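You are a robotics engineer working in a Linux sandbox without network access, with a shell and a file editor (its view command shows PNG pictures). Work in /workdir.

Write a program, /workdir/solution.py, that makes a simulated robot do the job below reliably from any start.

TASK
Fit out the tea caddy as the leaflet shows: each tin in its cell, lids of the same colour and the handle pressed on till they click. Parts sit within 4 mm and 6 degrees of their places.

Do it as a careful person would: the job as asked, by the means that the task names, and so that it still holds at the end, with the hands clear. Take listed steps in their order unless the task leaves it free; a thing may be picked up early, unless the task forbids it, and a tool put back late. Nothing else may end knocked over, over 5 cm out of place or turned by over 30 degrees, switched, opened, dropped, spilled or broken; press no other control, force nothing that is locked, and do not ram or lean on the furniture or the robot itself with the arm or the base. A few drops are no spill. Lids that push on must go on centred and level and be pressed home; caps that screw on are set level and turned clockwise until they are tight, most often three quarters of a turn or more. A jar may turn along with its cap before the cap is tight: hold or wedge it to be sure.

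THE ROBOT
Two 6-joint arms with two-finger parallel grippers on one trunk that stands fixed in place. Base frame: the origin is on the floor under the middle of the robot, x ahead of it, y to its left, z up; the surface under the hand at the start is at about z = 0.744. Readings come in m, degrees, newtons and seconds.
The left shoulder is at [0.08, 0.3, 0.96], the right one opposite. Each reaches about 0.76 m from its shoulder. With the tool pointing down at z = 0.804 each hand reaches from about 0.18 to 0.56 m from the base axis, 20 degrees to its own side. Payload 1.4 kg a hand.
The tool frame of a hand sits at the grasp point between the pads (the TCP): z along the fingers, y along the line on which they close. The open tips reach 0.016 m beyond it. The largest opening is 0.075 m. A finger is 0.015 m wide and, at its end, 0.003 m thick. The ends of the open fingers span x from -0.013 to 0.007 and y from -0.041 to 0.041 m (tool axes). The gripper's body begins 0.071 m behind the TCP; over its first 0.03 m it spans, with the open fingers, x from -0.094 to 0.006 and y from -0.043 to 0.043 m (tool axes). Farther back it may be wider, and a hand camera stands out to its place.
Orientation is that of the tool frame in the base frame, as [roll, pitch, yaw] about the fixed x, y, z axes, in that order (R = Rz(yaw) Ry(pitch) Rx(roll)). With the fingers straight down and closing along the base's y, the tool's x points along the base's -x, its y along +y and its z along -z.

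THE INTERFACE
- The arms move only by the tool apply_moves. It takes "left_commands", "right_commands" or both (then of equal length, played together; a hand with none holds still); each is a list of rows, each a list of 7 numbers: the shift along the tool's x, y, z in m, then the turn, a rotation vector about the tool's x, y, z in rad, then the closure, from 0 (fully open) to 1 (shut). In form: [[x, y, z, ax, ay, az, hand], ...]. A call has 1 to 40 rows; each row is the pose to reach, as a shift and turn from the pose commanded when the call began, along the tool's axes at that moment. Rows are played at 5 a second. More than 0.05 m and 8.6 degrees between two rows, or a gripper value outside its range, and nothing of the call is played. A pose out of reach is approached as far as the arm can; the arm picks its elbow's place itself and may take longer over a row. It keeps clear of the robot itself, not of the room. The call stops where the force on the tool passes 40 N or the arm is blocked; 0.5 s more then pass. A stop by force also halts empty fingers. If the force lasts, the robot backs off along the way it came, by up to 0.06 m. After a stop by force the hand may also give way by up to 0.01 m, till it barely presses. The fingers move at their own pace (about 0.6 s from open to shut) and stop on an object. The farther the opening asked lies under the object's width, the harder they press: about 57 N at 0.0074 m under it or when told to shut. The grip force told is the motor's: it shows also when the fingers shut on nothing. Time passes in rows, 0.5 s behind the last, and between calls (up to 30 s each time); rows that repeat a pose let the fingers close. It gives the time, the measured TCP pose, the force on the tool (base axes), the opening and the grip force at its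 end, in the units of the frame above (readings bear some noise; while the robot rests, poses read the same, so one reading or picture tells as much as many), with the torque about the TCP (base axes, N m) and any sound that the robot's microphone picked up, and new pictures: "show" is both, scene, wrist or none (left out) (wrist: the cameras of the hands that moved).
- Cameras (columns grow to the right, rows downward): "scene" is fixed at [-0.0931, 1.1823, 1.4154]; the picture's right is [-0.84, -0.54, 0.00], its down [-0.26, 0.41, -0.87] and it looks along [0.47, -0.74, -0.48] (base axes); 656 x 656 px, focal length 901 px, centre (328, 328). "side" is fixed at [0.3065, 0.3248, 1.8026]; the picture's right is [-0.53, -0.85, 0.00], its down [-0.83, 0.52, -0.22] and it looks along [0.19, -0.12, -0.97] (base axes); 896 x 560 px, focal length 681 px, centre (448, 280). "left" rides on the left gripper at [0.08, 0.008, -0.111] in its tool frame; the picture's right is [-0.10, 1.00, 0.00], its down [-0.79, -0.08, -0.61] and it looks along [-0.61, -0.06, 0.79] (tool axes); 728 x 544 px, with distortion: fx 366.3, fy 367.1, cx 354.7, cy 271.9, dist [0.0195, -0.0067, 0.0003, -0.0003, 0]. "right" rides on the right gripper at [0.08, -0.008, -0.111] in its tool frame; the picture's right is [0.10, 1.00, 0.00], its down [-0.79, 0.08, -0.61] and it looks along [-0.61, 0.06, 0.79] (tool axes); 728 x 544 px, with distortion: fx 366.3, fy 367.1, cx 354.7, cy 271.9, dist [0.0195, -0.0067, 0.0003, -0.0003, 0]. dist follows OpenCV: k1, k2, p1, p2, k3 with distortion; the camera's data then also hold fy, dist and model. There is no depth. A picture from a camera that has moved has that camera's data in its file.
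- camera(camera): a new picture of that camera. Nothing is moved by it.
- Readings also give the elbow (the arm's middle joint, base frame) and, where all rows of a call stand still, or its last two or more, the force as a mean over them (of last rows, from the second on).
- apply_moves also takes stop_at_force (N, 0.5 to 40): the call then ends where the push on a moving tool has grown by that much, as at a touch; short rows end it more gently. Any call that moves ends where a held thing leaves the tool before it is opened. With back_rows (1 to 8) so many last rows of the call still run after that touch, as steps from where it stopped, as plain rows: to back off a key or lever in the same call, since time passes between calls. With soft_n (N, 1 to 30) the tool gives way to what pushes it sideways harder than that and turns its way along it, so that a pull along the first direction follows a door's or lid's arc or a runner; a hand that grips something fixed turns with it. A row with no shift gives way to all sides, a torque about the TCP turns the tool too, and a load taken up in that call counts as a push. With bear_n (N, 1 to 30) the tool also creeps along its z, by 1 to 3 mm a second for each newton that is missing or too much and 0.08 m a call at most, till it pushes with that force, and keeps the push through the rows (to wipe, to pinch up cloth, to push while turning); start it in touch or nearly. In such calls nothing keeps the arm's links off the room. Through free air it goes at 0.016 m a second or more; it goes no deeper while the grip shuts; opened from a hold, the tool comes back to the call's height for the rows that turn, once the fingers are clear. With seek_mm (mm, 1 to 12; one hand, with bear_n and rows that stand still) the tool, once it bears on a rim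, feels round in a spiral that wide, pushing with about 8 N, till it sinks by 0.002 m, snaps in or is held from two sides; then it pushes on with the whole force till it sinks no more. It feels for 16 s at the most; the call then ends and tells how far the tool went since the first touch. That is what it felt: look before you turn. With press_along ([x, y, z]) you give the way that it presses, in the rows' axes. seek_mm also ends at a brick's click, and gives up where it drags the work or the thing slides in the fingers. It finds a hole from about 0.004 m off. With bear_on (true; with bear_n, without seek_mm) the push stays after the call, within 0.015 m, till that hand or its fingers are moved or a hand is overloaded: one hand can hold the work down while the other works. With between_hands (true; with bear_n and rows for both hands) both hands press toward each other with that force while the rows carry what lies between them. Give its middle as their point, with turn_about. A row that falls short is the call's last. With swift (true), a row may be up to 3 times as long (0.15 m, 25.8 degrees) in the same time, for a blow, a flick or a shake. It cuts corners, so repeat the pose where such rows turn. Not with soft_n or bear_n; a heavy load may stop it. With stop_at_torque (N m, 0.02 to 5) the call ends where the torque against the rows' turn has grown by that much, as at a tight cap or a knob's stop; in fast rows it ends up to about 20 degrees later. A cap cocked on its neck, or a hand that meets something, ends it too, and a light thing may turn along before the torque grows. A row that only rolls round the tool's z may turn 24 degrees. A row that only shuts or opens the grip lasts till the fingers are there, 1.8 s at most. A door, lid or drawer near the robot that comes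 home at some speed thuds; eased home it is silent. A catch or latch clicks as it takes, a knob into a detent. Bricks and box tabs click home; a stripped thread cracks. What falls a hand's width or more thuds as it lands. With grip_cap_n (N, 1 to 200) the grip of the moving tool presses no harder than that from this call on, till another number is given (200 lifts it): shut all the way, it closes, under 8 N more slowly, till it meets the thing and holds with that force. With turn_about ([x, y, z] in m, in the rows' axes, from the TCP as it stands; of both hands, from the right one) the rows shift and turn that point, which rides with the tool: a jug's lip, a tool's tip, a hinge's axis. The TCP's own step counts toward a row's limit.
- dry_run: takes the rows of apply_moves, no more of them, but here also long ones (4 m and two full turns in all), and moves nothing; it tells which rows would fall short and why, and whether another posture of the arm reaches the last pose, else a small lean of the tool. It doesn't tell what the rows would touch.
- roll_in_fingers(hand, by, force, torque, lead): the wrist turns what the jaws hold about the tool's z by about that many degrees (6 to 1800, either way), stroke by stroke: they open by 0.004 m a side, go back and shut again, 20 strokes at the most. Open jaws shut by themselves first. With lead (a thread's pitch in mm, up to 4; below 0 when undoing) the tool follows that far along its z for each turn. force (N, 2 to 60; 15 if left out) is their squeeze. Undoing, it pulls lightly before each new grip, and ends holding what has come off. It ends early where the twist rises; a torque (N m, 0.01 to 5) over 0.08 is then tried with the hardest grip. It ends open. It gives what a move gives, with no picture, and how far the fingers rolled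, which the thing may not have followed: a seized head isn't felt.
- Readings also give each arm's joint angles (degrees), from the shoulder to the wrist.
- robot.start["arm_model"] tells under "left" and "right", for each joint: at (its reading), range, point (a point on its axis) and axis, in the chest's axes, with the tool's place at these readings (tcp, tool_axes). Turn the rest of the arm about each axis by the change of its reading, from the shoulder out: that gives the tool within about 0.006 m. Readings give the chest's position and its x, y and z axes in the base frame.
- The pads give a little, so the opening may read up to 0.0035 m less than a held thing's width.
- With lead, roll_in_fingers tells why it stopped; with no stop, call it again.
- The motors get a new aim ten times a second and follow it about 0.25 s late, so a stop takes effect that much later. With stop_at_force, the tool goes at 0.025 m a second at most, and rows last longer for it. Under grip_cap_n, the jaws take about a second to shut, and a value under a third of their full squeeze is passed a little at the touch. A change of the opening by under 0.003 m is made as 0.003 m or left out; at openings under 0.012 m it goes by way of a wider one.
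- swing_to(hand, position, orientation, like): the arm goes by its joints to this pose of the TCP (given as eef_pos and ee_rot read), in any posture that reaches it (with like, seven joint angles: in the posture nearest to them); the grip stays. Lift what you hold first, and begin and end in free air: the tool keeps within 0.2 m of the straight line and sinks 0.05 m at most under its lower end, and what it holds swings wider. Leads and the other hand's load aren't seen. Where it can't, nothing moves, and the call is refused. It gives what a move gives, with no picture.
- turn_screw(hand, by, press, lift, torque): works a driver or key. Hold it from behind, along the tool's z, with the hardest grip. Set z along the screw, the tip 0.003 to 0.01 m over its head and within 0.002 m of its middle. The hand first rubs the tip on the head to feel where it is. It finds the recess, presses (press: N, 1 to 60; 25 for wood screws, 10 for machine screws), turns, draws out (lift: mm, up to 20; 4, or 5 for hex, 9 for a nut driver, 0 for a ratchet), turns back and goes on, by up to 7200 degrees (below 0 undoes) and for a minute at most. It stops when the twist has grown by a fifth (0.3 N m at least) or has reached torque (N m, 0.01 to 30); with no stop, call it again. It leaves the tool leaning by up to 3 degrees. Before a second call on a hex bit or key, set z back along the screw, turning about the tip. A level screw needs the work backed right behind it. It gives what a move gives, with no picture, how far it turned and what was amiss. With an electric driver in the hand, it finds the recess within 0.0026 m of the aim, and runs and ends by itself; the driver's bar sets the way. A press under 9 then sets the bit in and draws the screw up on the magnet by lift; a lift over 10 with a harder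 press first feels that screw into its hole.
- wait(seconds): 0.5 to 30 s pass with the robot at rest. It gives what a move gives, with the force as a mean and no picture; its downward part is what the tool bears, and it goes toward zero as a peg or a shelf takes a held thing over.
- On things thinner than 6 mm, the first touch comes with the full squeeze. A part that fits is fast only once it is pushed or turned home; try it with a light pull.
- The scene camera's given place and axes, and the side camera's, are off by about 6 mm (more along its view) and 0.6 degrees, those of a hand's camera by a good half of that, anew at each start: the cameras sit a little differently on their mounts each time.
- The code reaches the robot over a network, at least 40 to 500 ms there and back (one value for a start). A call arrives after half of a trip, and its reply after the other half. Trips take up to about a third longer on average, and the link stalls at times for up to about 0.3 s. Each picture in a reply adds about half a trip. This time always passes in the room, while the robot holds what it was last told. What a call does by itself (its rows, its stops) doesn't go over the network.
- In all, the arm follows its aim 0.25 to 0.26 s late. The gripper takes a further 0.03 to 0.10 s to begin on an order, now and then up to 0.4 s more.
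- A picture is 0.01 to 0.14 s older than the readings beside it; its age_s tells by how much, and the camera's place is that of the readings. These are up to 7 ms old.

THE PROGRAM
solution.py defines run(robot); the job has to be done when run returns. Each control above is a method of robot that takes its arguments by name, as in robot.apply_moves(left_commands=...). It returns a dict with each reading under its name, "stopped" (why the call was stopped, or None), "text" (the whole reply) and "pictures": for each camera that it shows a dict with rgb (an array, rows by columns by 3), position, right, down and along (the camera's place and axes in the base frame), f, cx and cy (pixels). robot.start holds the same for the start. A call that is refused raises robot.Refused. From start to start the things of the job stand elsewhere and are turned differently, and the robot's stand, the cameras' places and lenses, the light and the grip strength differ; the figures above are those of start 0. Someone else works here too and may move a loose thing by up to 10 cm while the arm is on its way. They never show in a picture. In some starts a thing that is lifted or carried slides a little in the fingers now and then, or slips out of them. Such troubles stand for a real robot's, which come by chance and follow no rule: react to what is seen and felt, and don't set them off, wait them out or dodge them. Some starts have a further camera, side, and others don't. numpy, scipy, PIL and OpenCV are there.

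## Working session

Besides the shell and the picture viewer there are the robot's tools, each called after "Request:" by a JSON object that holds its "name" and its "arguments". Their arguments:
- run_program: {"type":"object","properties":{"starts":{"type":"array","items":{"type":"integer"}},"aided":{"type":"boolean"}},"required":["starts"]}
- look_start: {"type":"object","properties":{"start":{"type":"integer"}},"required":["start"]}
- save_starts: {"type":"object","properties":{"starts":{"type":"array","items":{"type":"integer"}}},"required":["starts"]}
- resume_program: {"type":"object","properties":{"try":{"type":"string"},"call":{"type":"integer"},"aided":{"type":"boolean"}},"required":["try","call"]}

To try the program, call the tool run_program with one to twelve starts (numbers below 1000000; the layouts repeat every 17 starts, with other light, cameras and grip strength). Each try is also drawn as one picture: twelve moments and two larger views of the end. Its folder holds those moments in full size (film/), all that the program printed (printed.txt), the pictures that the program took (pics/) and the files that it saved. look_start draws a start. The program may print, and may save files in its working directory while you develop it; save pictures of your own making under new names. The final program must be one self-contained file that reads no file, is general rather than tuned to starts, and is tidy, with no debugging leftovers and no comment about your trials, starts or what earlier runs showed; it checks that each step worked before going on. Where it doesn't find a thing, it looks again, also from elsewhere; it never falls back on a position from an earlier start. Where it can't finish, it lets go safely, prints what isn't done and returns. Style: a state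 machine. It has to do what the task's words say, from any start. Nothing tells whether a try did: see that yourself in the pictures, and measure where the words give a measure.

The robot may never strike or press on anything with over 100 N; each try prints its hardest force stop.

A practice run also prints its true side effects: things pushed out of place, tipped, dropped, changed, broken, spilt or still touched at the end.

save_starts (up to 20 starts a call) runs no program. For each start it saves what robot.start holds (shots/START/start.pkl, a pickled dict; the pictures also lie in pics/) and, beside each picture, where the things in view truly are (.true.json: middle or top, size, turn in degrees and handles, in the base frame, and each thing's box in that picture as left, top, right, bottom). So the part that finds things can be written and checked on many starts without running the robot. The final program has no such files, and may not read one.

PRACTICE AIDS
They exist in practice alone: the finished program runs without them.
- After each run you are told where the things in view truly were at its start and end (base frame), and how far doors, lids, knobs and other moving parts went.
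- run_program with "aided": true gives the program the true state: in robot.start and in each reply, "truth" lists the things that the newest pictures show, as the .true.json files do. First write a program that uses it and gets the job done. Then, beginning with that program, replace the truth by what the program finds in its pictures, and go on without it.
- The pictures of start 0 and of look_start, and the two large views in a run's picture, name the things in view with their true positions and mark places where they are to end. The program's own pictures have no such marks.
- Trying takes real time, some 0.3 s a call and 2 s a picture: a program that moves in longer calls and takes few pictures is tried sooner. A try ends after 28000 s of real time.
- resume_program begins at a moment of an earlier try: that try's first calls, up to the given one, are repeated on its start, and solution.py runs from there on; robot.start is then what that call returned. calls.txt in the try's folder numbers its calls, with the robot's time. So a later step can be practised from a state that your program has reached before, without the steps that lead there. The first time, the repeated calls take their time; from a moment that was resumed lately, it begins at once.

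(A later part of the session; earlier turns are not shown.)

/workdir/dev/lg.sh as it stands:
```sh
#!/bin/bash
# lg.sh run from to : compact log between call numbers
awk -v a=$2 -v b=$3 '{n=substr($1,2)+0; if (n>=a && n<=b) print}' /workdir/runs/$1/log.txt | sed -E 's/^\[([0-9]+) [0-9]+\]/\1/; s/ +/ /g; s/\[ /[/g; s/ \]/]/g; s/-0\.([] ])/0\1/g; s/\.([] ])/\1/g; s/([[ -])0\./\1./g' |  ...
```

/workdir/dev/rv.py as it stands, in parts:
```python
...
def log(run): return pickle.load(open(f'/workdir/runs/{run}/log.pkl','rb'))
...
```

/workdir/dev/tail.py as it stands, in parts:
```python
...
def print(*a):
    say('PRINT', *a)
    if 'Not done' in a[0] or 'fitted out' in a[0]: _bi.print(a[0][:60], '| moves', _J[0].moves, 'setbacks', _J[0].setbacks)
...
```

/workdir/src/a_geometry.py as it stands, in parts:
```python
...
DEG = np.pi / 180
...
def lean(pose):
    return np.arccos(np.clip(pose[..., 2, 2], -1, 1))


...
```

```bash
cd /workdir && export OMP_NUM_THREADS=1 && time python dev/plan.py 70 10 33 14 7 6 13 30 2 22 69 36 42 43 27 12 16 5 2>&1 | tail -30
```

```text
70 33s [oT l26 d145] [caddy r0 d161] [bL r19 d333] [oL r24 d203] [yL r24 d59] [rack r55 d220]................ [rack r45 d190]
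10 25s [gL r1 d115] [pT l2 d102] [caddy l30 d122].............. [handle r25 d361] [bL~ r58 d129]..
33 7s lD:r31(6)........... yL:r44(8)...
14 77s [bT l26 d89] [bL l29 d259] [pT l10 d140] [pT l32 d321] [rL l1 d205] [gT l26 d460] [caddy l50 d251]............. oL:r49(7)..
7 22s [oL r1 d169] [rack r15 d110] [bT l20 d102] lD:l40(7)..... [rL~ l63 d89].......... [rack r15 d110]
6 44s [gL r1 d113] [caddy r20 d102] [yL r1 d166] [rack r15 d80].............. [bL~ r58 d49] [bL~ r58 d22] [bL~ r58 d22] [handle r20 d345] [rack r0 d20] bL:r49(6). [rack r10 d100]
13 35s [caddy l10 d57] [yL r1 d115] [rack r15 d100].............. [oL~ r58 d14] [handle r20 d309] [oL~ r58 d102].. [rack r10 d100]
30 36s [caddy l10 d57] [yL r1 d429] [rack r20 d150].............. [oL~ r58 d116] [oL~ r58 d81] [handle r10 d341] [rack r0 d20].. [rack r20 d170]
2 35s [oT l10 d139] [caddy r40 d152] [bL r1 d241] [oL r24 d222] [yL r24 d69] [rack r50 d220]................ [rack r50 d220]
22 37s [caddy l10 d40] [gL r1 d174] [yL r1 d134] [rack r20 d140]................ [rack r20 d140]
69 13s ................
36 46s [oL r1 d174] [yL l6 d177] [rack r40 d160]................ [rack r40 d160]
42 11s ................
43 10s lD:r45(5)...............
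27 8s . fSD:r45(5)..............
12 44s [bL r1 d134] [oL r1 d58] [rack r25 d130] lD:l50(6)............... [rack r25 d130]
16 8s lD:r35(6)........... yL:r44(8)...
5 41s [pL l1 d168] [caddy l30 d141] [bL r1 d255] [gL r24 d115] [yL r34 d334] [rack r40 d220]..... [rT^ l68 d237]......... [handle r40 d398] [yL~ r58 d80].. [rack r40 d220]
real	4m37.270s
user	8m14.970s
sys	0m29.338s
```

```bash
cd /workdir && cat src/d_world.py src/e_lookout.py
```

```text
# ---------------------------------------------------------------- what is where

def spread(x=0.0, y=0.0, z=0.0, roll=0.0, pitch=0.0, yaw=0.0):
    """The covariance for standard deviations in millimetres and degrees."""
    return np.diag(np.array([x, y, z, roll * DEG, pitch * DEG, yaw * DEG]) ** 2)


def level(pose, covariance):
    """A covariance that is given in level axes, in those of a body with this pose."""
    axes = adjoint(inv(pose) @ shift(*pose[:3, 3]))
    return axes @ covariance @ axes.T


JOINT_OFFSET, OFFSET_DOUBT = np.array([[0, 0.26, 0, 0, 0, 0], [0.5, 0.35, 0.3, 2.5, 2, 2]]) * DEG
JOINT_SAG, SAG_DOUBT = np.array([[0, 0.35, -0.1, 2.26, 0, 0], [0.6, 0.25, 0.2, 0.45, 0, 0]]) * DEG
BACKLASH, PLAY_DOUBT = np.array([[0.18, 0.05, 0.02, 0.05, 0.08, 0.07], [0.09, 0.05, 0.05, 0.09, 0.13, 0.07]]) * DEG
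BASE_PITCH, BASE_DOUBT = -0.66 * DEG, spread(3, 3, 2.5, 0.25, 0.35)
BASE_PER_WRIST_OFFSET = 245.0
MODEL_ERROR = spread(0.12, 0.12, 0.12, 0.08, 0.08, 0.08)


@dataclass
class Body:
    parent: str
    pose: np.ndarray
    shape: Shape


@dataclass
class Match:
    """A shape fitted to a picture: its pose before the camera and how firmly the picture tells that."""
    score: float = 0.0
    share: float = 0.0
    extent: float = 0.0
    surprise: float = 0.0
    pose: np.ndarray = None
    information: np.ndarray = None
    pull: np.ndarray = None


class World:
    """A Kalman filter over the arms' errors, the cameras' mounts and the poses of the things."""

    def __init__(self, stance):
        self.bodies, self.spans, self.values, self.covariance = {}, {}, {}, np.zeros((0, 0))
        self.stance = dict(stance)
        self.slack = {hand: np.zeros(6) for hand in HANDS}
        for hand in HANDS:
            for name, value, doubt in (("offset", JOINT_OFFSET, OFFSET_DOUBT), ("sag", JOINT_SAG, SAG_DOUBT),
                                       ("play", np.zeros(6), PLAY_DOUBT)):
                self.values[f"{hand} {name}"] = value.copy()
                self.forget(f"{hand} {name}", np.diag(doubt ** 2))
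            self.put(hand + " base", None, shift(*SHOULDER[hand]) @ turn("y", BASE_PITCH), BASE_DOUBT)
            self.put(hand + " gripper", hand, np.eye(4), spread(), gripper_shape(stance[hand][1]))
            coupling = np.eye(len(self.covariance))
            coupling[self.spans[hand + " base"].start, self.spans[hand + " offset"].start + 3] = BASE_PER_WRIST_OFFSET
            self.covariance = coupling @ self.covariance @ coupling.T

    def copy(self):
        return deepcopy(self, {id(body.shape): body.shape for body in self.bodies.values()})

    def forget(self, name, covariance):
        if name not in self.spans:
            self.spans[name] = slice(len(self.covariance), len(self.covariance) + 6)
            self.covariance = np.pad(self.covariance, (0, 6))
        span = self.spans[name]
        self.covariance[span] = self.covariance[:, span] = 0
        self.covariance[span, span] = covariance

    def loosen(self, name, covariance):
        self.covariance[self.spans[name], self.spans[name]] += covariance

    def put(self, name, parent, pose, covariance, shape=None):
        known = self.bodies.get(name)
        self.bodies[name] = Body(parent, pose, shape or (known and known.shape))
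        self.forget(name, covariance)

    def attach(self, name, parent):
        """Lets a body ride with another one from now on."""
        pose, slopes = self.relation(parent, name)
        change = np.eye(len(self.covariance))
        change[self.spans[name]] = slopes
        self.covariance = change @ self.covariance @ change.T
        self.bodies[name].parent, self.bodies[name].pose = parent, pose

    def riders(self, parent):
        return [name for name, body in self.bodies.items() if body.parent == parent and name in SHAPES]

    def take_stance(self, stance):
        """Follows the arms to their joint angles and openings; a joint's play is drawn anew as it turns."""
        for hand, (joints, opening) in stance.items():
            span = self.spans[hand + " play"]
            change = joints - self.stance[hand][0]
            stretch = self.levers(hand, np.array([joints, self.stance[hand][0]]))[:, 0]
            kept = np.exp(-np.abs(change) / (2 * DEG) - SWING * np.ptp(stretch))
            self.slack[hand] = np.clip(self.slack[hand] - change, -BACKLASH, BACKLASH)
            self.values[hand + " play"] *= kept
            self.covariance[span] *= kept[:, None]
            self.covariance[:, span] *= kept
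            self.loosen(hand + " play", np.diag((PLAY_DOUBT * (1 + 2 * SWING * stretch[0])) ** 2 * (1 - kept ** 2)))
            if opening != self.stance[hand][1]:
                self.bodies[hand + " gripper"].shape = gripper_shape(opening)
        self.stance = dict(stance)

    @staticmethod
    def levers(hand, joints):
        """What each joint's error grows with: the hand's leverage or, for the first, the stretch of the arm."""
        swing, *poses, tool = links(hand, joints)
        weight = (tool @ shift(-44, 0, -100))[..., :2, 3]
        return np.stack([np.maximum(-joints[..., 2] / DEG - 35, 0) / 30,
                         *(((weight - pose[..., :2, 3]) * swing[..., :2, 0]).sum(-1) / 400 for pose in poses)], -1)

    def joint_error(self, hand, joints):
        """What the true joint angles have beyond their readings."""
        offset, play, sag = (self.values[f"{hand} {name}"] for name in ("offset", "play", "sag"))
        return offset + play + self.slack[hand] + sag * self.levers(hand, joints)

    def base_error(self, hand):
        return self.bodies[hand + " base"].pose @ shift(*-SHOULDER[hand])

    def tool_at(self, hand, joints):
        """Where the tool truly is at these readings."""
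        return self.base_error(hand) @ forward(hand, joints + self.joint_error(hand, joints))

    def joints_for(self, hand, tool):
        """The readings at which the tool truly has this pose."""
        true = inverse(hand, inv(self.base_error(hand)) @ tool)
        return true - self.joint_error(hand, true - self.joint_error(hand, true))

    def locate(self, name):
        """A body's pose, and its motion in its own axes for a change of each unknown."""
        slopes = np.zeros((6, len(self.covariance)))
        if name is None:
            return np.eye(4), slopes
        if name in HANDS:
            joints = self.stance[name][0]
            true = joints + self.joint_error(name, joints)
            slopes[:, self.spans[name + " offset"]] = slopes[:, self.spans[name + " play"]] = arm = jacobian(name, true)
            slopes[:, self.spans[name + " sag"]] = arm * self.levers(name, joints)
            slopes[:, self.spans[name + " base"]] = adjoint(inv(forward(name, true)) @ shift(*SHOULDER[name]))
            return self.tool_at(name, joints), slopes
        body = self.bodies[name]
        parent, slopes = self.locate(body.parent)
        slopes = adjoint(inv(body.pose)) @ slopes
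        slopes[:, self.spans[name]] += np.eye(6)
        return parent @ body.pose, slopes

    def pose(self, name):
        if name is None:
            return np.eye(4)
        if name in HANDS:
            return self.tool_at(name, self.stance[name][0])
        return self.pose(self.bodies[name].parent) @ self.bodies[name].pose

    def relation(self, frame, name):
        (origin, origin_slopes), (pose, slopes) = self.locate(frame), self.locate(name)
        relative = inv(origin) @ pose
        return relative, slopes - adjoint(inv(relative)) @ origin_slopes

    def doubt(self, frame, name):
        slopes = self.relation(frame, name)[1]
        return slopes @ self.covariance @ slopes.T

    def clearance(self, points, names, limit):
        """The distance, up to a limit, from each point to the nearest of these bodies."""
        gaps, limit = np.zeros(points.shape[:-1]) + limit, np.reshape(limit, (-1, 1))
        for name in names:
            shape, pose = self.bodies[name].shape, self.pose(name)
            corners = carry(pose, box(*zip(shape.low, shape.high)))
            near = ((points > corners.min(0) - limit) & (points < corners.max(0) + limit)).all(-1)
            if near.any():
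                gaps[near] = np.minimum(gaps[near], shape.distance(carry(inv(pose), points[near])))
        return gaps

    def in_sight(self, picture, points, ignoring=None):
        """Which points lie in the picture with no body or arm before them."""
        camera = self.pose(picture.camera)
        eye, seen = camera[:3, 3], picture.shows(carry(inv(camera), points))
        sight, distance = unit(points - eye), norm(points - eye, axis=1, keepdims=True)
        for hand in HANDS:
            if self.bodies[picture.camera].parent != hand:
                centres, radii = spheres(hand, self.stance[hand][0], ARM_SPHERES)
                nearest = eye + np.clip(sight @ (centres - eye).T, 0, distance)[..., None] * sight[:, None]
                seen &= (norm(nearest - centres, axis=2) > radii).all(1)
        for name, body in self.bodies.items():
            if body.shape and name != ignoring and seen.any():
                pose = self.pose(name)
                middle = carry(pose, [body.shape.middle])[0] - eye
                near = seen & (middle @ middle - (sight @ middle) ** 2 < (body.shape.radius + 2) ** 2)
                if near.any():
                    local = carry(inv(pose), np.vstack([eye, points[near]]))
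                    seen[near] = ~body.shape.hides(local[1:], local[0], 1.0 if "gripper" in name else 0.3)
        return seen

    def visible_edges(self, picture, name, motion):
        """The edges in sight if the body had moved so, and their share of those that face the camera."""
        shape, pose = self.bodies[name].shape, self.pose(name) @ to_pose(motion)
        eye = (inv(pose) @ self.pose(picture.camera))[:3, 3]
        edges = shape.edges(eye)
        edges = edges[~shape.hides(edges[:, :3], eye, -0.3)]
        seen = self.in_sight(picture, carry(pose, edges[:, :3]), name)
        return edges[seen], seen.sum() / max(len(seen), 1)

    def match(self, picture, name, slack=0):
        """Fits a body to a picture within what is known of its pose, widened by the slack."""
        pose, covariance = self.relation(picture.camera, name)[0], self.doubt(picture.camera, name) + MODEL_ERROR + slack
        edges, share = self.visible_edges(picture, name, np.zeros(6))
        if len(edges) < 12:
            return Match(share=share)
        matches = [self.refine(picture, name, pose, covariance, motion)
                   for motion in likely_motions(picture, pose, covariance, edges)]
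        return max(matches, key=lambda match: match.score - 0.002 * match.surprise)

    def refine(self, picture, name, pose, covariance, motion):
        edges, share = self.visible_edges(picture, name, motion)
        if len(edges) < 12:
            return Match(share=share)
        prior, nudges = inv(covariance), np.vstack([np.zeros(6), np.diag([1e-2] * 3 + [1e-4] * 3)])
        for reach in (5, 3, 2, 1.5):
            pixels, normals, scale = picture.trace(pose @ to_pose(motion), edges)
            distance, contrast = picture.nearest_edges(pixels, normals, reach)
            length = np.minimum(scale * EDGE_SPACING / 5, 1)
            moved = picture.project(carry(pose @ to_pose(motion) @ to_pose(nudges), edges[:, :3]))
            slopes = ((moved[1:] - moved[0]) * normals).sum(-1).T / np.diag(nudges[1:])
            misfit = distance
            for _ in range(4):
                weights = length * np.clip((contrast - 5) / 25, 0, 1) / (1 + (2 * misfit / reach) ** 2) ** 2 / 0.6 ** 2
                information = slopes.T @ (slopes * weights[:, None])
                step = solve(information + prior, slopes.T @ (weights * distance) - prior @ motion)
                misfit = distance - slopes @ step
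            motion = to_vector(to_pose(motion) @ to_pose(step))
        support = picture.support((pixels + distance[:, None] * normals)[None], normals[None], 0)[0]
        agreement = np.minimum(2.5 * support, 1) / (1 + misfit ** 4)
        score = (agreement * length).sum() / (length.sum() + 2)
        return Match(score, share, length.sum(), motion @ prior @ motion, pose @ to_pose(motion), information,
                     slopes.T @ (weights * misfit))

    def absorb(self, picture, name, match, blur=0):
        """Takes in a match, but not what it tells of motions within the blur."""
        total = np.zeros(len(self.covariance))
        for _ in range(3):
            pose, slopes = self.relation(picture.camera, name)
            motion = to_vector(inv(pose) @ match.pose)
            shared = self.covariance @ slopes.T
            gain = shared @ inv(np.eye(6) + match.information @ (slopes @ shared + MODEL_ERROR + blur))
            change = gain @ (match.information @ (motion + slopes @ total) + match.pull) - total
            total += change
            for key, value in self.values.items():
                value += change[self.spans[key]]
            for key, body in self.bodies.items():
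                body.pose = body.pose @ to_pose(change[self.spans[key]])
            if norm(motion[:3]) < 2:
                break
        self.covariance -= gain @ match.information @ shared.T
        self.covariance = (self.covariance + self.covariance.T) / 2


def likely_motions(picture, pose, covariance, edges):
    """A coarse-to-fine search for the motions that bring a body's edges onto the picture's."""
    edges = edges[::1 + len(edges) // 130]
    root, prior = np.linalg.cholesky(covariance), inv(covariance)
    pixels = picture.project(carry(pose @ to_pose(np.vstack([np.zeros(6), root.T])), edges[:, :3]))
    blur = np.sqrt(np.median(((pixels[1:] - pixels[0]) ** 2).sum((0, 2))))
    best, width = np.zeros((1, 6)), 1.3
    if blur < 1.5:
        return best
    top = int(np.clip(np.log2(blur / 1.5), 0, 3))
    for level in (top, *range(top, -1, -1)):
        motions = np.vstack([best, np.resize(best, (300, 6)) + width * RANDOM.normal(size=(300, 6)) @ root.T])
        pixels, normals, _ = picture.trace(pose @ to_pose(motions), edges)
        scores = picture.support(pixels, normals, level).mean(1) - 0.002 * (motions @ prior * motions).sum(1)
        kept = []
        while len(kept) < 8 and np.isfinite(scores.max()):
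            kept.append(scores.argmax())
            scores[np.abs(pixels[:, ::8] - pixels[kept[-1], ::8]).mean((1, 2)) < 0.7 * 2 ** level] = -np.inf
        best, width = motions[kept], min(0.6, 1.5 * 2 ** level / blur)
    return np.vstack([best[:2], np.zeros(6)])


# ---------------------------------------------------------------- finding things

MOUNT_DOUBT, FIXED_CAMERA_DOUBT = spread(2.5, 2.5, 3, 0.35, 0.35, 0.35), spread(6, 6, 10, 0.6, 0.6, 0.6)
TABLE_HEIGHT, TABLE_DOUBT = 742.0, spread(z=8)
SLOT_PLAY, SEATED = spread(0.7, 0.4, 0.1, 1.2, 0.05, 0.3), spread(0, 0, 0.3, 0.3, 0.3, 0.3)
NUDGE, SLIP = spread(4, 4, yaw=2.5), spread(4, 0.2, 4, 0.5, 6, 0.5)
ON_TABLE = ("caddy", "rack", *LIDS, *TINS)


def painted(picture, shape, poses, up=(0, 0, 1)):
    """For poses before the camera: which paint spots face it, have their colour, and have that colour around them."""
    tests = []
    for colour, spots in shape.paint.items():
        facing = shape.distance(spots + 4 * unit(inv(poses)[..., None, :3, 3] - spots)) > 1.9
        around = spots + 25 * unit((spots - shape.spots.mean(0)) * (1 - np.abs(up)))
        tests.append([facing, *(picture.has_colour(colour, picture.project(carry(poses, points)))
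                                for points in (spots, around))])
    return np.concatenate(tests, -1)


class Lookout:
    """Keeps the world in step with the pictures, and finds the things that are new or have moved."""

    def __init__(self, world):
        self.world = world
        self.sightings = dict.fromkeys(SHAPES, 0)
        self.label_votes = 0.0
        world.put("table", None, shift(z=TABLE_HEIGHT), TABLE_DOUBT)

    def study(self, picture, wanted=()):
        """Takes in a picture and returns the things seen in it, but for those in the hands."""
        world = self.world
        self.calibrate(picture)
        seen, doubted = self.confirm(picture, [name for name in SHAPES if name in world.bodies
                                               and world.bodies[name].parent not in HANDS])
        if len(doubted) > max(2, len(seen)) and picture.hand:
            world.loosen(picture.hand + " offset", np.diag((0.4 * OFFSET_DOUBT) ** 2))
        more, doubted = self.confirm(picture, doubted)
        seen += more
        for name in SHAPES:
            if picture.hand and doubted.get(name, 1) < 0.45:
                self.sightings[name] = 0
            loose = name in ON_TABLE and (name not in world.bodies or world.bodies[name].parent == "table")
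            if loose and name not in seen and (name in doubted or name in wanted or not self.sightings[name]):
                seen += [name] * self.search(picture, name, name in wanted)
        if "caddy" in seen:
            self.read_label(picture)
        return seen

    def calibrate(self, picture):
        world, hand = self.world, picture.hand
        if picture.camera not in world.bodies:
            if hand:
                mount = inv(forward(hand, world.stance[hand][0])) @ picture.told_pose
                world.put(picture.camera, hand, mount, MOUNT_DOUBT)
            else:
                world.put(picture.camera, None, picture.told_pose, FIXED_CAMERA_DOUBT)
        if hand:
            match = world.match(picture, hand + " gripper")
            if match.score > 0.65 and match.surprise < 30:
                world.absorb(picture, hand + " gripper", match)

    def paint(self, picture, name, match, trust):
        """The share of the paint in sight that has its colour; with little in sight, the trust counts."""
        facing, coloured, _ = painted(picture, SHAPES[name], match.pose)
        spots = carry(self.world.pose(picture.camera) @ match.pose, SHAPES[name].spots)
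        facing &= self.world.in_sight(picture, spots, name) & (SHAPES[name].distance(SHAPES[name].spots) < 1)
        return ((facing & coloured).sum() + 4 * trust) / (facing.sum() + 4)

    def confirm(self, picture, names):
        """The things seen where expected, and the scores of those that fit badly although in plain view."""
        world, seen, doubted = self.world, [], {}
        for name in names:
            body, match, moved = world.bodies[name], world.match(picture, name), False
            held, edge_on = body.parent in HANDS, name in RACKED and body.parent == picture.hand
            mishap = SLIP * (not edge_on) if held else level(body.pose, NUDGE) * (body.parent == "table")
            if mishap.any() and (match.share > 0.4 or match.extent > 60) and (match.score < 0.55 or match.surprise > 25):
                wider = world.match(picture, name, mishap)
                gain = wider.score - match.score - 0.005 * (wider.surprise - match.surprise)
                if gain > 0.1 and wider.score > (0.55 if held else 0.65):
                    match, moved = wider, True
            plausible = match.score and match.surprise < 30 and (held or self.paint(picture, name, match, 1) > 0.35)
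            enough = 0.45 if (held or lean(body.pose) > 1) and match.share > 0.6 else 0.58
            if plausible and match.score > enough and (match.share > 0.25 or match.extent > 35):
                if moved:
                    world.loosen(name, mishap)
                    for hand in {picture.hand, body.parent} & set(HANDS):
                        world.loosen(hand + " play", np.diag((3 * PLAY_DOUBT) ** 2))
                world.absorb(picture, name, match, 4 * SLIP * edge_on)
                self.sightings[name] += 1
                seen.append(name)
            elif match.share > 0.6:
                doubted[name] = match.score * plausible
        return seen, doubted

    def candidates(self, picture, name, rest):
        """Free places on the table at which the picture has the colours of the thing, if it rests so."""
        shape, camera = SHAPES[name], self.world.relation("table", picture.camera)[0]
        colour, spots = next(iter(shape.paint.items()))
        pixels = grid(*(range(0, size, 3) for size in picture.size))
        pixels = pixels[picture.has_colour(colour, pixels)]
        if len(pixels) < 8:
            return []
        rays = rotate(camera, picture.rays(RANDOM.permutation(pixels)[:400]))
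        rays = rays[rays[:, 2] < -0.1]
        places = camera[:3, 3] + rays * (carry(rest, spots)[:, 2].mean() - camera[2, 3]) / rays[:, 2:]
        others = [other for other in self.world.riders("table") if other != name and self.sightings[other] > 1]
        places = places[self.world.clearance(carry(self.world.pose("table"), places * (1, 1, 0) + (0, 0, 3)), others, 9) > 5]
        turning = 0 if shape.rings and not lean(rest) else 1 / shape.radius
        places[:, 2] = RANDOM.uniform(-np.pi, np.pi, len(places)) * shape.radius
        for width in shape.radius * np.array([0.3, 0.15, 0.08, 0.04, 0]):
            if not len(places):
                return []
            poses = shift(*places[:, :2].T) @ turn("z", places[:, 2] * turning) @ rest
            facing, coloured, around = painted(picture, shape, inv(camera) @ poses, rest[2, :3])
            scores, kept = (facing & coloured).sum(1) / (facing.sum(1) + 2) - 0.7 * around.mean(1), []
            while len(kept) < 4 and scores.max() > (0.15 if width else 0.4):
                kept.append(scores.argmax())
                scores[norm((places - places[kept[-1]]) * (1, 1, turning > 0), axis=1) < shape.radius] = 0
            places = np.repeat(places[kept], 50, 0)
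            places += width * RANDOM.normal(size=places.shape) * (np.arange(len(places)) % 50 > 0)[:, None]
        return list(poses[kept])

    def try_pose(self, picture, name, pose):
        """How well a thing and what it bears fit the picture near a pose on the table, that pose made good, and the match."""
        trial = self.world.copy()
        self.place(trial, name, pose, spread(5, 5, yaw=10 if lean(pose) > 0.1 else 4 * (not SHAPES[name].rings)))
        match = trial.match(picture, name)
        if not match.score or match.share < 0.55 and match.extent < 90 or self.paint(picture, name, match, 0) < 0.55:
            return 0, pose, match
        trial.absorb(picture, name, match)
        riders = [trial.match(picture, part) for part in trial.riders(name) if match.score > 0.6]
        score = np.mean([match.score, *(rider.score + 0.08 for rider in riders if rider.share > 0.4)])
        return min(score, match.score), trial.bodies[name].pose, match

    def search(self, picture, name, fallen):
        poses = self.candidates(picture, name, np.eye(4))
        if name == "caddy" and name in self.world.bodies:
            poses = [pose @ turn("z", np.pi * (pose[:3, 0] @ self.world.pose(name)[:3, 0] < 0)) for pose in poses]
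        if fallen and name in TINS:
            poses += [pose @ inv(TOPPLED) @ turn("z", yaw * DEG) @ TOPPLED
                      for pose in self.candidates(picture, name, TOPPLED) for yaw in range(0, 360, 90)]
        for keep in (2, 1):
            fits = sorted((self.try_pose(picture, name, pose) for pose in poses), key=lambda fit: -fit[0])
            poses = [pose for score, pose, _ in fits[:keep] if score > 0.4]
        if not poses or fits[0][0] < (0.52 if lean(poses[0]) > 0.1 else 0.66):
            return False
        self.place(self.world, name, poses[0], spread(60, 60, yaw=30 * (lean(poses[0]) > 0.1 or not SHAPES[name].rings)))
        self.world.absorb(picture, name, fits[0][2])
        self.sightings[name] = 1
        return True

    @staticmethod
    def place(world, name, pose, covariance):
        world.put(name, "table", pose, level(pose, covariance), SHAPES[name])
        for part, slot in RACKED.items():
            if name == "rack" and part not in world.bodies:
                world.put(part, name, shift(0, slot, RACK_FLOOR), SLOT_PLAY, SHAPES[part])

    def read_label(self, picture):
        """Votes on whether the leaf label is on the wall that is taken for the caddy's front."""
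        for side in SIDES:
            spots = LABEL * (1, side, 1)
            if self.world.in_sight(picture, carry(self.world.pose("caddy"), spots)).all():
                pixels = picture.project(carry(self.world.relation(picture.camera, "caddy")[0], spots))
                if np.linalg.svd(pixels - pixels.mean(0))[1][1] > 10:
                    self.label_votes += side * (0.6 - picture.has_colour("wood", pixels).mean())


class Ground:
    """A map that tells bare table from its edge and from things that aren't part of the job."""
    STEP, CORNER, SIZE = 10, np.array([0, -900]), (110, 180)

    def __init__(self):
        self.cells = self.CORNER + self.STEP * grid(*map(range, self.SIZE))
        self.views, self.votes = np.zeros((2, len(self.cells)))
        self.reaches, self.heights = np.zeros((2, *self.SIZE))

    def study(self, world, picture):
        points = carry(world.pose("table"), np.c_[self.cells, np.ones(len(self.cells))])
        gap = world.clearance(points, [name for name in ON_TABLE if name in world.bodies], 80)
        seen = world.in_sight(picture, points)
        known = seen & (gap > 15) & (gap < 60)
        if known.sum() > 100:
            pixels = picture.project(carry(inv(world.pose(picture.camera)), points))
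            red, green, blue = np.log(picture.read(cv2.blur(picture.rgb, (3, 3)), pixels[None])[0] + 3.0).T
            blueness, redness, brightness = (v - np.median(v[known]) for v in (blue - green, red - green, green))
            bare = (blueness > -0.09) & (blueness < 0.2) & (np.abs(redness) < 0.15) & (brightness > -0.6)
            self.views += seen | (gap < 10)
            self.votes += (seen & bare) | (gap < 10)

    def finish(self, world):
        """Draws the maps. The work area is the bare table among the things; what else there is may rise steeply from it."""
        corners = [carry(world.pose(name), SHAPES[name].solids[0]) for name in ON_TABLE if name in world.bodies]
        planes = ConvexHull(np.vstack([*corners, *SHOULDER.values()])[:, :2]).equations
        among = (self.cells @ planes[:, :2].T + planes[:, 2] < 20).all(1).reshape(self.SIZE)
        far = np.all([norm(self.cells - SHOULDER[hand][:2], axis=1) > 380 for hand in HANDS], 0).reshape(self.SIZE)
        bare = ((self.votes > 0.35 * self.views) & (self.votes > 1)).reshape(self.SIZE)
        bare = cv2.medianBlur(bare.astype(np.uint8), 3)
        taken = (bare == 0) & (np.maximum.accumulate(bare) & (self.views > 1).reshape(self.SIZE) | far & ~among)
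        taken = cv2.morphologyEx(taken, cv2.MORPH_OPEN, np.ones((3, 3)))
        self.reaches, beyond = (self.STEP * cv2.distanceTransform(area, cv2.DIST_L2, 3)
                                for area in (bare & among, 1 - (bare & among)))
        self.heights = cv2.dilate(taken, np.ones((7, 7))) * np.minimum(40 * taken + 1.6 * beyond, 270)

    def at(self, image, points):
        cell = np.clip(np.round((points[..., :2] - self.CORNER) / self.STEP), 0, np.subtract(self.SIZE, 1))
        return image[tuple(np.moveaxis(cell.astype(int), -1, 0))]

    def room(self, points):
        """How far the bare table reaches around each point."""
        return self.at(self.reaches, points)

    def clutter(self, points):
        """The likely height of whatever else stands at each point."""
        return self.at(self.heights, points)
```

```bash
cd /workdir && export OMP_NUM_THREADS=1 && cat dev/rv.py dev/zv.py dev/track.py && dev/lg.sh 025_start0 228 275 170
```

```text
"""rv.py run:call:cam ...  overlay after re-studying the picture from the saved state (suffix :0 = before, :n = no overlay)"""
import sys; sys.path.insert(0,'/workdir/dev')
from lib import *
import functools
@functools.lru_cache(None)
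def log(run): return pickle.load(open(f'/workdir/runs/{run}/log.pkl','rb'))
def rebuild(s):
    w=World(s['stance']);sh={n:b.shape for n,b in w.bodies.items()}
    w.bodies={n:Body(p,T.copy(),SHAPES.get(n) or sh.get(n)) for n,(p,T) in s['bodies'].items()}
    w.spans=dict(s['spans']);w.values=deepcopy(s['values']);w.covariance=s['cov'].astype(float).copy();w.slack=deepcopy(s['slack'])
    for h in HANDS: k=w.spans[h+' sag'].start; w.covariance[k,k]=w.covariance[k,k] or SAG_DOUBT[0]**2
    L=Lookout(World(s['stance']));L.world=w;L.sightings={n:int(n in w.bodies) for n in SHAPES};return w,L
def picture(run,n,c):
    d=dict(log(run)[n]['r']['pictures'][c]);k=sum(c in e['r']['pictures'] for e in log(run)[:n]);d['rgb']=cv2.imread(sorted(glob.glob(f'/workdir/runs/{run}/pics/*_{c}.png'),key=lambda f:int(f.split('/')[-1].split('_')[0]))[k])[:,:,::-1];return Picture(c,d)
CAM={'l':'left','r':'right','s':'scene','t':'side'}
def full(run): a,b=run.split('_');return '%03d_start%s'%(int(a),b.replace('start',''))
if __name__=='__main__':
    ims=[]
    for a in sys.argv[1:]:
        run,n,c,*o=a.split(':');run=full(run);n=next(e['n'] for e in log(run)[int(n):] if 'world' in e and CAM[c] in e['r']['pictures']);p=picture(run,n,CAM[c]);w,L=rebuild(log(run)[n]['world'])
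        out=[]
        for k in SHAPES:
            if k in w.bodies:
                m=w.match(p,k)
                if m.score and (not SHAPES[k].rings or w.bodies[k].parent!='table' or m.score<.6): out.append('%s %.2f/%.2f/%.0f/%.1f'%(''.join(x[:2] for x in k.split()),m.score,m.share,m.surprise,L.paint(p,k,m,1)))
        print(a,'; '.join(out).replace('0.','.'))
        if not o: L.study(p)
        im=overlay(w,p,['x'] if o==['n'] else None)
        if p.hand: im=im[::-1,::-1].copy()
        cv2.putText(im,a,(5,20),0,.6,(0,0,255),2);ims.append(im)
    cv2.imwrite('/workdir/v/a.png',mont(ims,2 if len(ims)>1 else 1,728,544) if len(ims)<5 else mont(ims,3,546,408))
"""zv.py run:call:cam[:name[:flag]] ... zoomed overlay about a thing (default: the held one); flag n = no overlay, 0 = before study"""
import sys; sys.path.insert(0,'/workdir/dev')
from rv import *
ims=[];N=len(sys.argv)-1;W,Hh=(640,430) if N<5 else (480,330)
for a in sys.argv[1:]:
    run,n,c,nm,o=(a.split(':')+['',''])[:5];run=full(run);n=next(e['n'] for e in log(run)[int(n):] if 'world' in e);w,L=rebuild(log(run)[n]['world'])
    name=next(k for k in SHAPES if k in w.bodies and (''.join(x[:2] for x in k.split())==nm if nm else w.bodies[k].parent in HANDS))
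    hand=w.bodies[name].parent;p=picture(run,n,{'h':hand,'o':OTHER.get(hand),**CAM}[c]);m=w.match(p,name)
    print(a,n,'%.2f/%.2f/%.0f'%(m.score,m.share,m.surprise),end='; ')
    if not o: L.study(p)
    s=SHAPES[name];u=p.project(carry(w.relation(p.camera,name)[0],box(*zip(s.low,s.high)))).clip(0,p.size);mid=(u.max(0)+u.min(0))/2;half=max(np.ptp(u[:,0])*.62,np.ptp(u[:,1])*.62*W/Hh,70)
    z=3;im=overlay(w,p,['x'] if o=='n' else None,z)
    im=cv2.resize(cv2.getRectSubPix(im,(int(2*half*z),int(2*half*z*Hh/W)),tuple(mid*z)),(W,Hh),interpolation=cv2.INTER_AREA)
    if p.hand: im=im[::-1,::-1].copy()
    cv2.putText(im,a,(5,20),0,.5,(0,0,255),1);ims.append(im)
cv2.imwrite('/workdir/v/a.png',mont(ims,min(N,2 if N<5 else 3),W,Hh))
"""track.py run name : the true path of a thing (changes only)"""
import sys; sys.path.insert(0,'/workdir/dev')
from rv import *
last=None;ln=0
for e in log(full(sys.argv[1])):
    for t in e['r'].get('truth') or []:
        if t['name']==sys.argv[2]:
            c=np.array(t['centre'])*1e3
            if last is None or norm(c-last)>float((sys.argv+[4])[3]): print('(%d)%d:%s/%d'%(ln,e['n'],c.round().astype(int),t['tilt']),end=' ');last=c
            ln=e['n']
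print()
229 look l puT 3 [.2 -1.1 53.9] lean [-.7 .1]
229 ENTER
231 settle 2 1.65 [-4.2 .8 -4.5 .4 .5 .2]
232 dip [1.1 1.9 .6] lean [-.7 -.2]
232 RELEASE
233 push [0 0 0] felt [-1.0, .1, .1] [1.1 2.1 1.1] lean [-.7 -.3]
234 fingers 55 54.80 .10
235 go [-2.2 -.4 -3 0 .2 0] [0 0 0] lean [0 0]
235 CHECK
236 look lr ca ra puT 8 [.5 2.1 .5] lean [-.3 0]
236 == MOVE yellow tin left -> caddy cost 4.3 tilt 40 from [635 290] to [557 132]
236 REACH
239 look l ca yeT 6 
239 GRIP
240 settle 1 2 [-.9 -.7 -.4 -.3 .2 0]
241 go [1.3 -.5 .4 -.2 -.1 0] 
241 settle 0 1.50 [1.3 -.5 .4 -.2 -.1 0]
242 fingers 46 49.10 23.20
242 LIFT
243 go [1.4 .1 2.3 0 -.2 0] 
243 CARRY
246 look l ca ra yeT 10 [-.4 -.2 46.7] lean [3.7 .3]
246 ENTER
246 settle 0 3 [.6 .4 .7 -1.9 .2 .6]
247 settle 1 1.00 [-1 -1 -1.9 0 .2 -.1]
248 look l ca ra yeT 10 [-.1 .4 39.2] lean [.1 -.2]
249 settle 1 1.00 [-1.1 0 -3.9 0 .2 -.1]
250 look l ca ra yeT 10 [-.4 .8 42] lean [.3 -.3]
250 settle 0 1.00 [-1.1 -.3 -4 -.1 .2 -.1]
251 dip [-.1 -1.1 36] lean [.2 .3]
252 look l ca ra yeT 10 [-1.4 -1.1 36.3] lean [1.1 .4]
253 push [0 0 -3] felt [-.8, 1.1, 4.8] [-1.5 -1.3 35.8] lean [1.1 .4]
254 look l ca ra yeT 10 [-2.4 -1.3 36.2] lean [1.7 .5]
255 push [0 0 -6] felt [.6, -.4, 7.6] [-1.9 -1.2 34.2] lean [1.5 .7]
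256 look l ca ra yeT 10 [-4.2 -1.6 35.8] lean [2.5 .9]
257 go [1.3 -.1 1.9 0 -.1 0] [-4.1 -2.8 40.5] lean [2.5 1.1]
258 settle 1 1.00 [-2.2 .5 -5.2 .1 .2 0]
259 look l ca ra yeT 10 [1.5 2.2 42.1] lean [-.3 -.3]
260 settle 1 1.00 [-1.6 0 -4 .2 .1 -.1]
261 look l ca ra yeT 10 [-.2 1.3 42.1] lean [-.2 -.1]
261 settle 0 1.00 [-1.5 -.1 -4 .1 0 -.1]
262 dip [.1 -1.1 35.3] lean [-.4 .6]
263 look l ca ra yeT 10 [-.3 -1.1 35.5] lean [0 .7]
264 push [0 0 -3] felt [-6.4, 5.6, 4.6] [-.3 -.6 34.6] lean [0 .6]
265 look l ca ra yeT 10 [-1.2 -.9 35.3] lean [.1 .7]
266 push [0 0 -6] felt [-5.9, 4.5, 6.8] [-.6 -1.1 33.5] lean [-.2 .8]
267 look l ca ra yeT 10 [-1.4 -1 35.3] lean [.1 .8]
268 go [1.9 0 2.4 0 -.1 0] [-1.1 -2.7 40] lean [0 1]
269 settle 1 1.00 [-1.1 -.2 -4.9 -.1 .3 -.1]
270 look l ca ra yeT 10 [.1 2.7 42.6] lean [.3 -.3]
271 settle 1 1.00 [-2.1 .2 -4.1 -.1 .4 -.1]
272 look l ca ra yeT 10 [-.2 4 42.5] lean [.3 -.6]
272 settle 0 1.00 [-2.2 .3 -4.5 -.1 .3 -.1]
273 dip [0 1.4 35.5] lean [.3 .3]
274 look l ca ra yeT 10 [.1 1.6 36] lean [.2 .3]
275 push [0 0 -3] felt [-4.5, 3.2, 3.8] [.1 1.3 35] lean [.2 .3]
```

```bash
cd /workdir && export OMP_NUM_THREADS=1 && python dev/zv.py 25_0:246:l 25_0:248:l 25_0:248:l::n 25_0:261:l; python - <<'E'
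import sys; sys.path.insert(0,'/workdir/dev')
from rv import *
for e in log('025_start0')[238:266]:
    for t in e['r'].get('truth') or []:
        if t['name']=='yellow tea tin': print(e['n'],(np.array(t['centre'])*1e3).round(1),t['tilt'],t.get('foot_top_z'), (e['poses']['yellow tin']@np.array([0,0,34,1]))[:3].round(1), round(lean(e['poses']['yellow tin'])/DEG,1))
E
```

```text
25_0:246:l 246 0.79/0.96/4; 25_0:248:l 248 0.78/0.96/0; 25_0:248:l::n 248 0.78/0.96/0; 25_0:261:l 261 0.82/0.96/1; 238 [626. 323. 769.] 90 [0.741, 0.796] [625.4 322.7 766.8] 90.0
239 [626. 323. 769.] 90 [0.741, 0.796] [625.4 322.7 766.8] 90.0
240 [626. 323. 769.] 90 [0.741, 0.796] [625.4 322.7 766.8] 90.0
241 [626. 323. 769.] 90 [0.741, 0.796] [625.4 322.7 766.8] 90.0
242 [625. 323. 769.] 90 [0.741, 0.796] [623.9 322.2 766.5] 90.0
243 [623. 322. 819.] 90 [0.791, 0.846] [622.6 321.8 818.9] 90.0
244 [555. 128. 838.] 2 [0.802, 0.875] [554.1 129.4 836.3] 1.4
245 [554. 128. 832.] 2 [0.795, 0.868] [553.1 130.  830.5] 1.2
246 [554. 128. 832.] 2 [0.795, 0.868] [555.3 130.5 828.3] 3.7
247 [555. 129. 824.] 6 [0.786, 0.862] [557.6 132.3 821.6] 0.4
248 [555. 129. 824.] 6 [0.786, 0.863] [556.9 131.6 820.8] 0.2
249 [556. 129. 827.] 6 [0.789, 0.865] [557.1 131.4 823.6] 0.4
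250 [556. 129. 827.] 6 [0.789, 0.865] [557.3 131.4 823.7] 0.5
251 [555. 130. 822.] 6 [0.784, 0.86] [556.  132.4 817.7] 0.4
252 [555. 130. 822.] 6 [0.784, 0.86] [556.6 132.7 818. ] 1.1
253 [555. 130. 822.] 6 [0.784, 0.86] [556.5 132.8 817.5] 1.2
254 [555. 130. 822.] 6 [0.784, 0.86] [557.  133.1 817.9] 1.8
255 [555. 130. 821.] 7 [0.783, 0.86] [556.9 132.7 815.9] 1.7
256 [555. 130. 821.] 7 [0.783, 0.86] [557.8 134.1 817.5] 2.6
257 [554. 131. 825.] 7 [0.786, 0.863] [557.  134.8 822.2] 2.7
258 [555. 125. 828.] 10 [0.789, 0.868] [557.9 130.2 825. ] 0.5
259 [555. 125. 828.] 10 [0.789, 0.868] [557.3 129.  823.9] 0.4
260 [555. 127. 828.] 10 [0.789, 0.868] [557.9 130.9 823.8] 0.4
261 [555. 127. 828.] 10 [0.789, 0.868] [557.9 130.9 823.8] 0.3
262 [554. 128. 822.] 10 [0.782, 0.861] [556.3 132.  817.1] 0.7
263 [554. 128. 822.] 10 [0.782, 0.861] [556.5 132.1 817.2] 0.7
264 [555. 128. 822.] 10 [0.782, 0.861] [556.8 131.8 816.3] 0.6
265 [555. 128. 822.] 10 [0.782, 0.861] [557.2 132.5 817.1] 0.7
```

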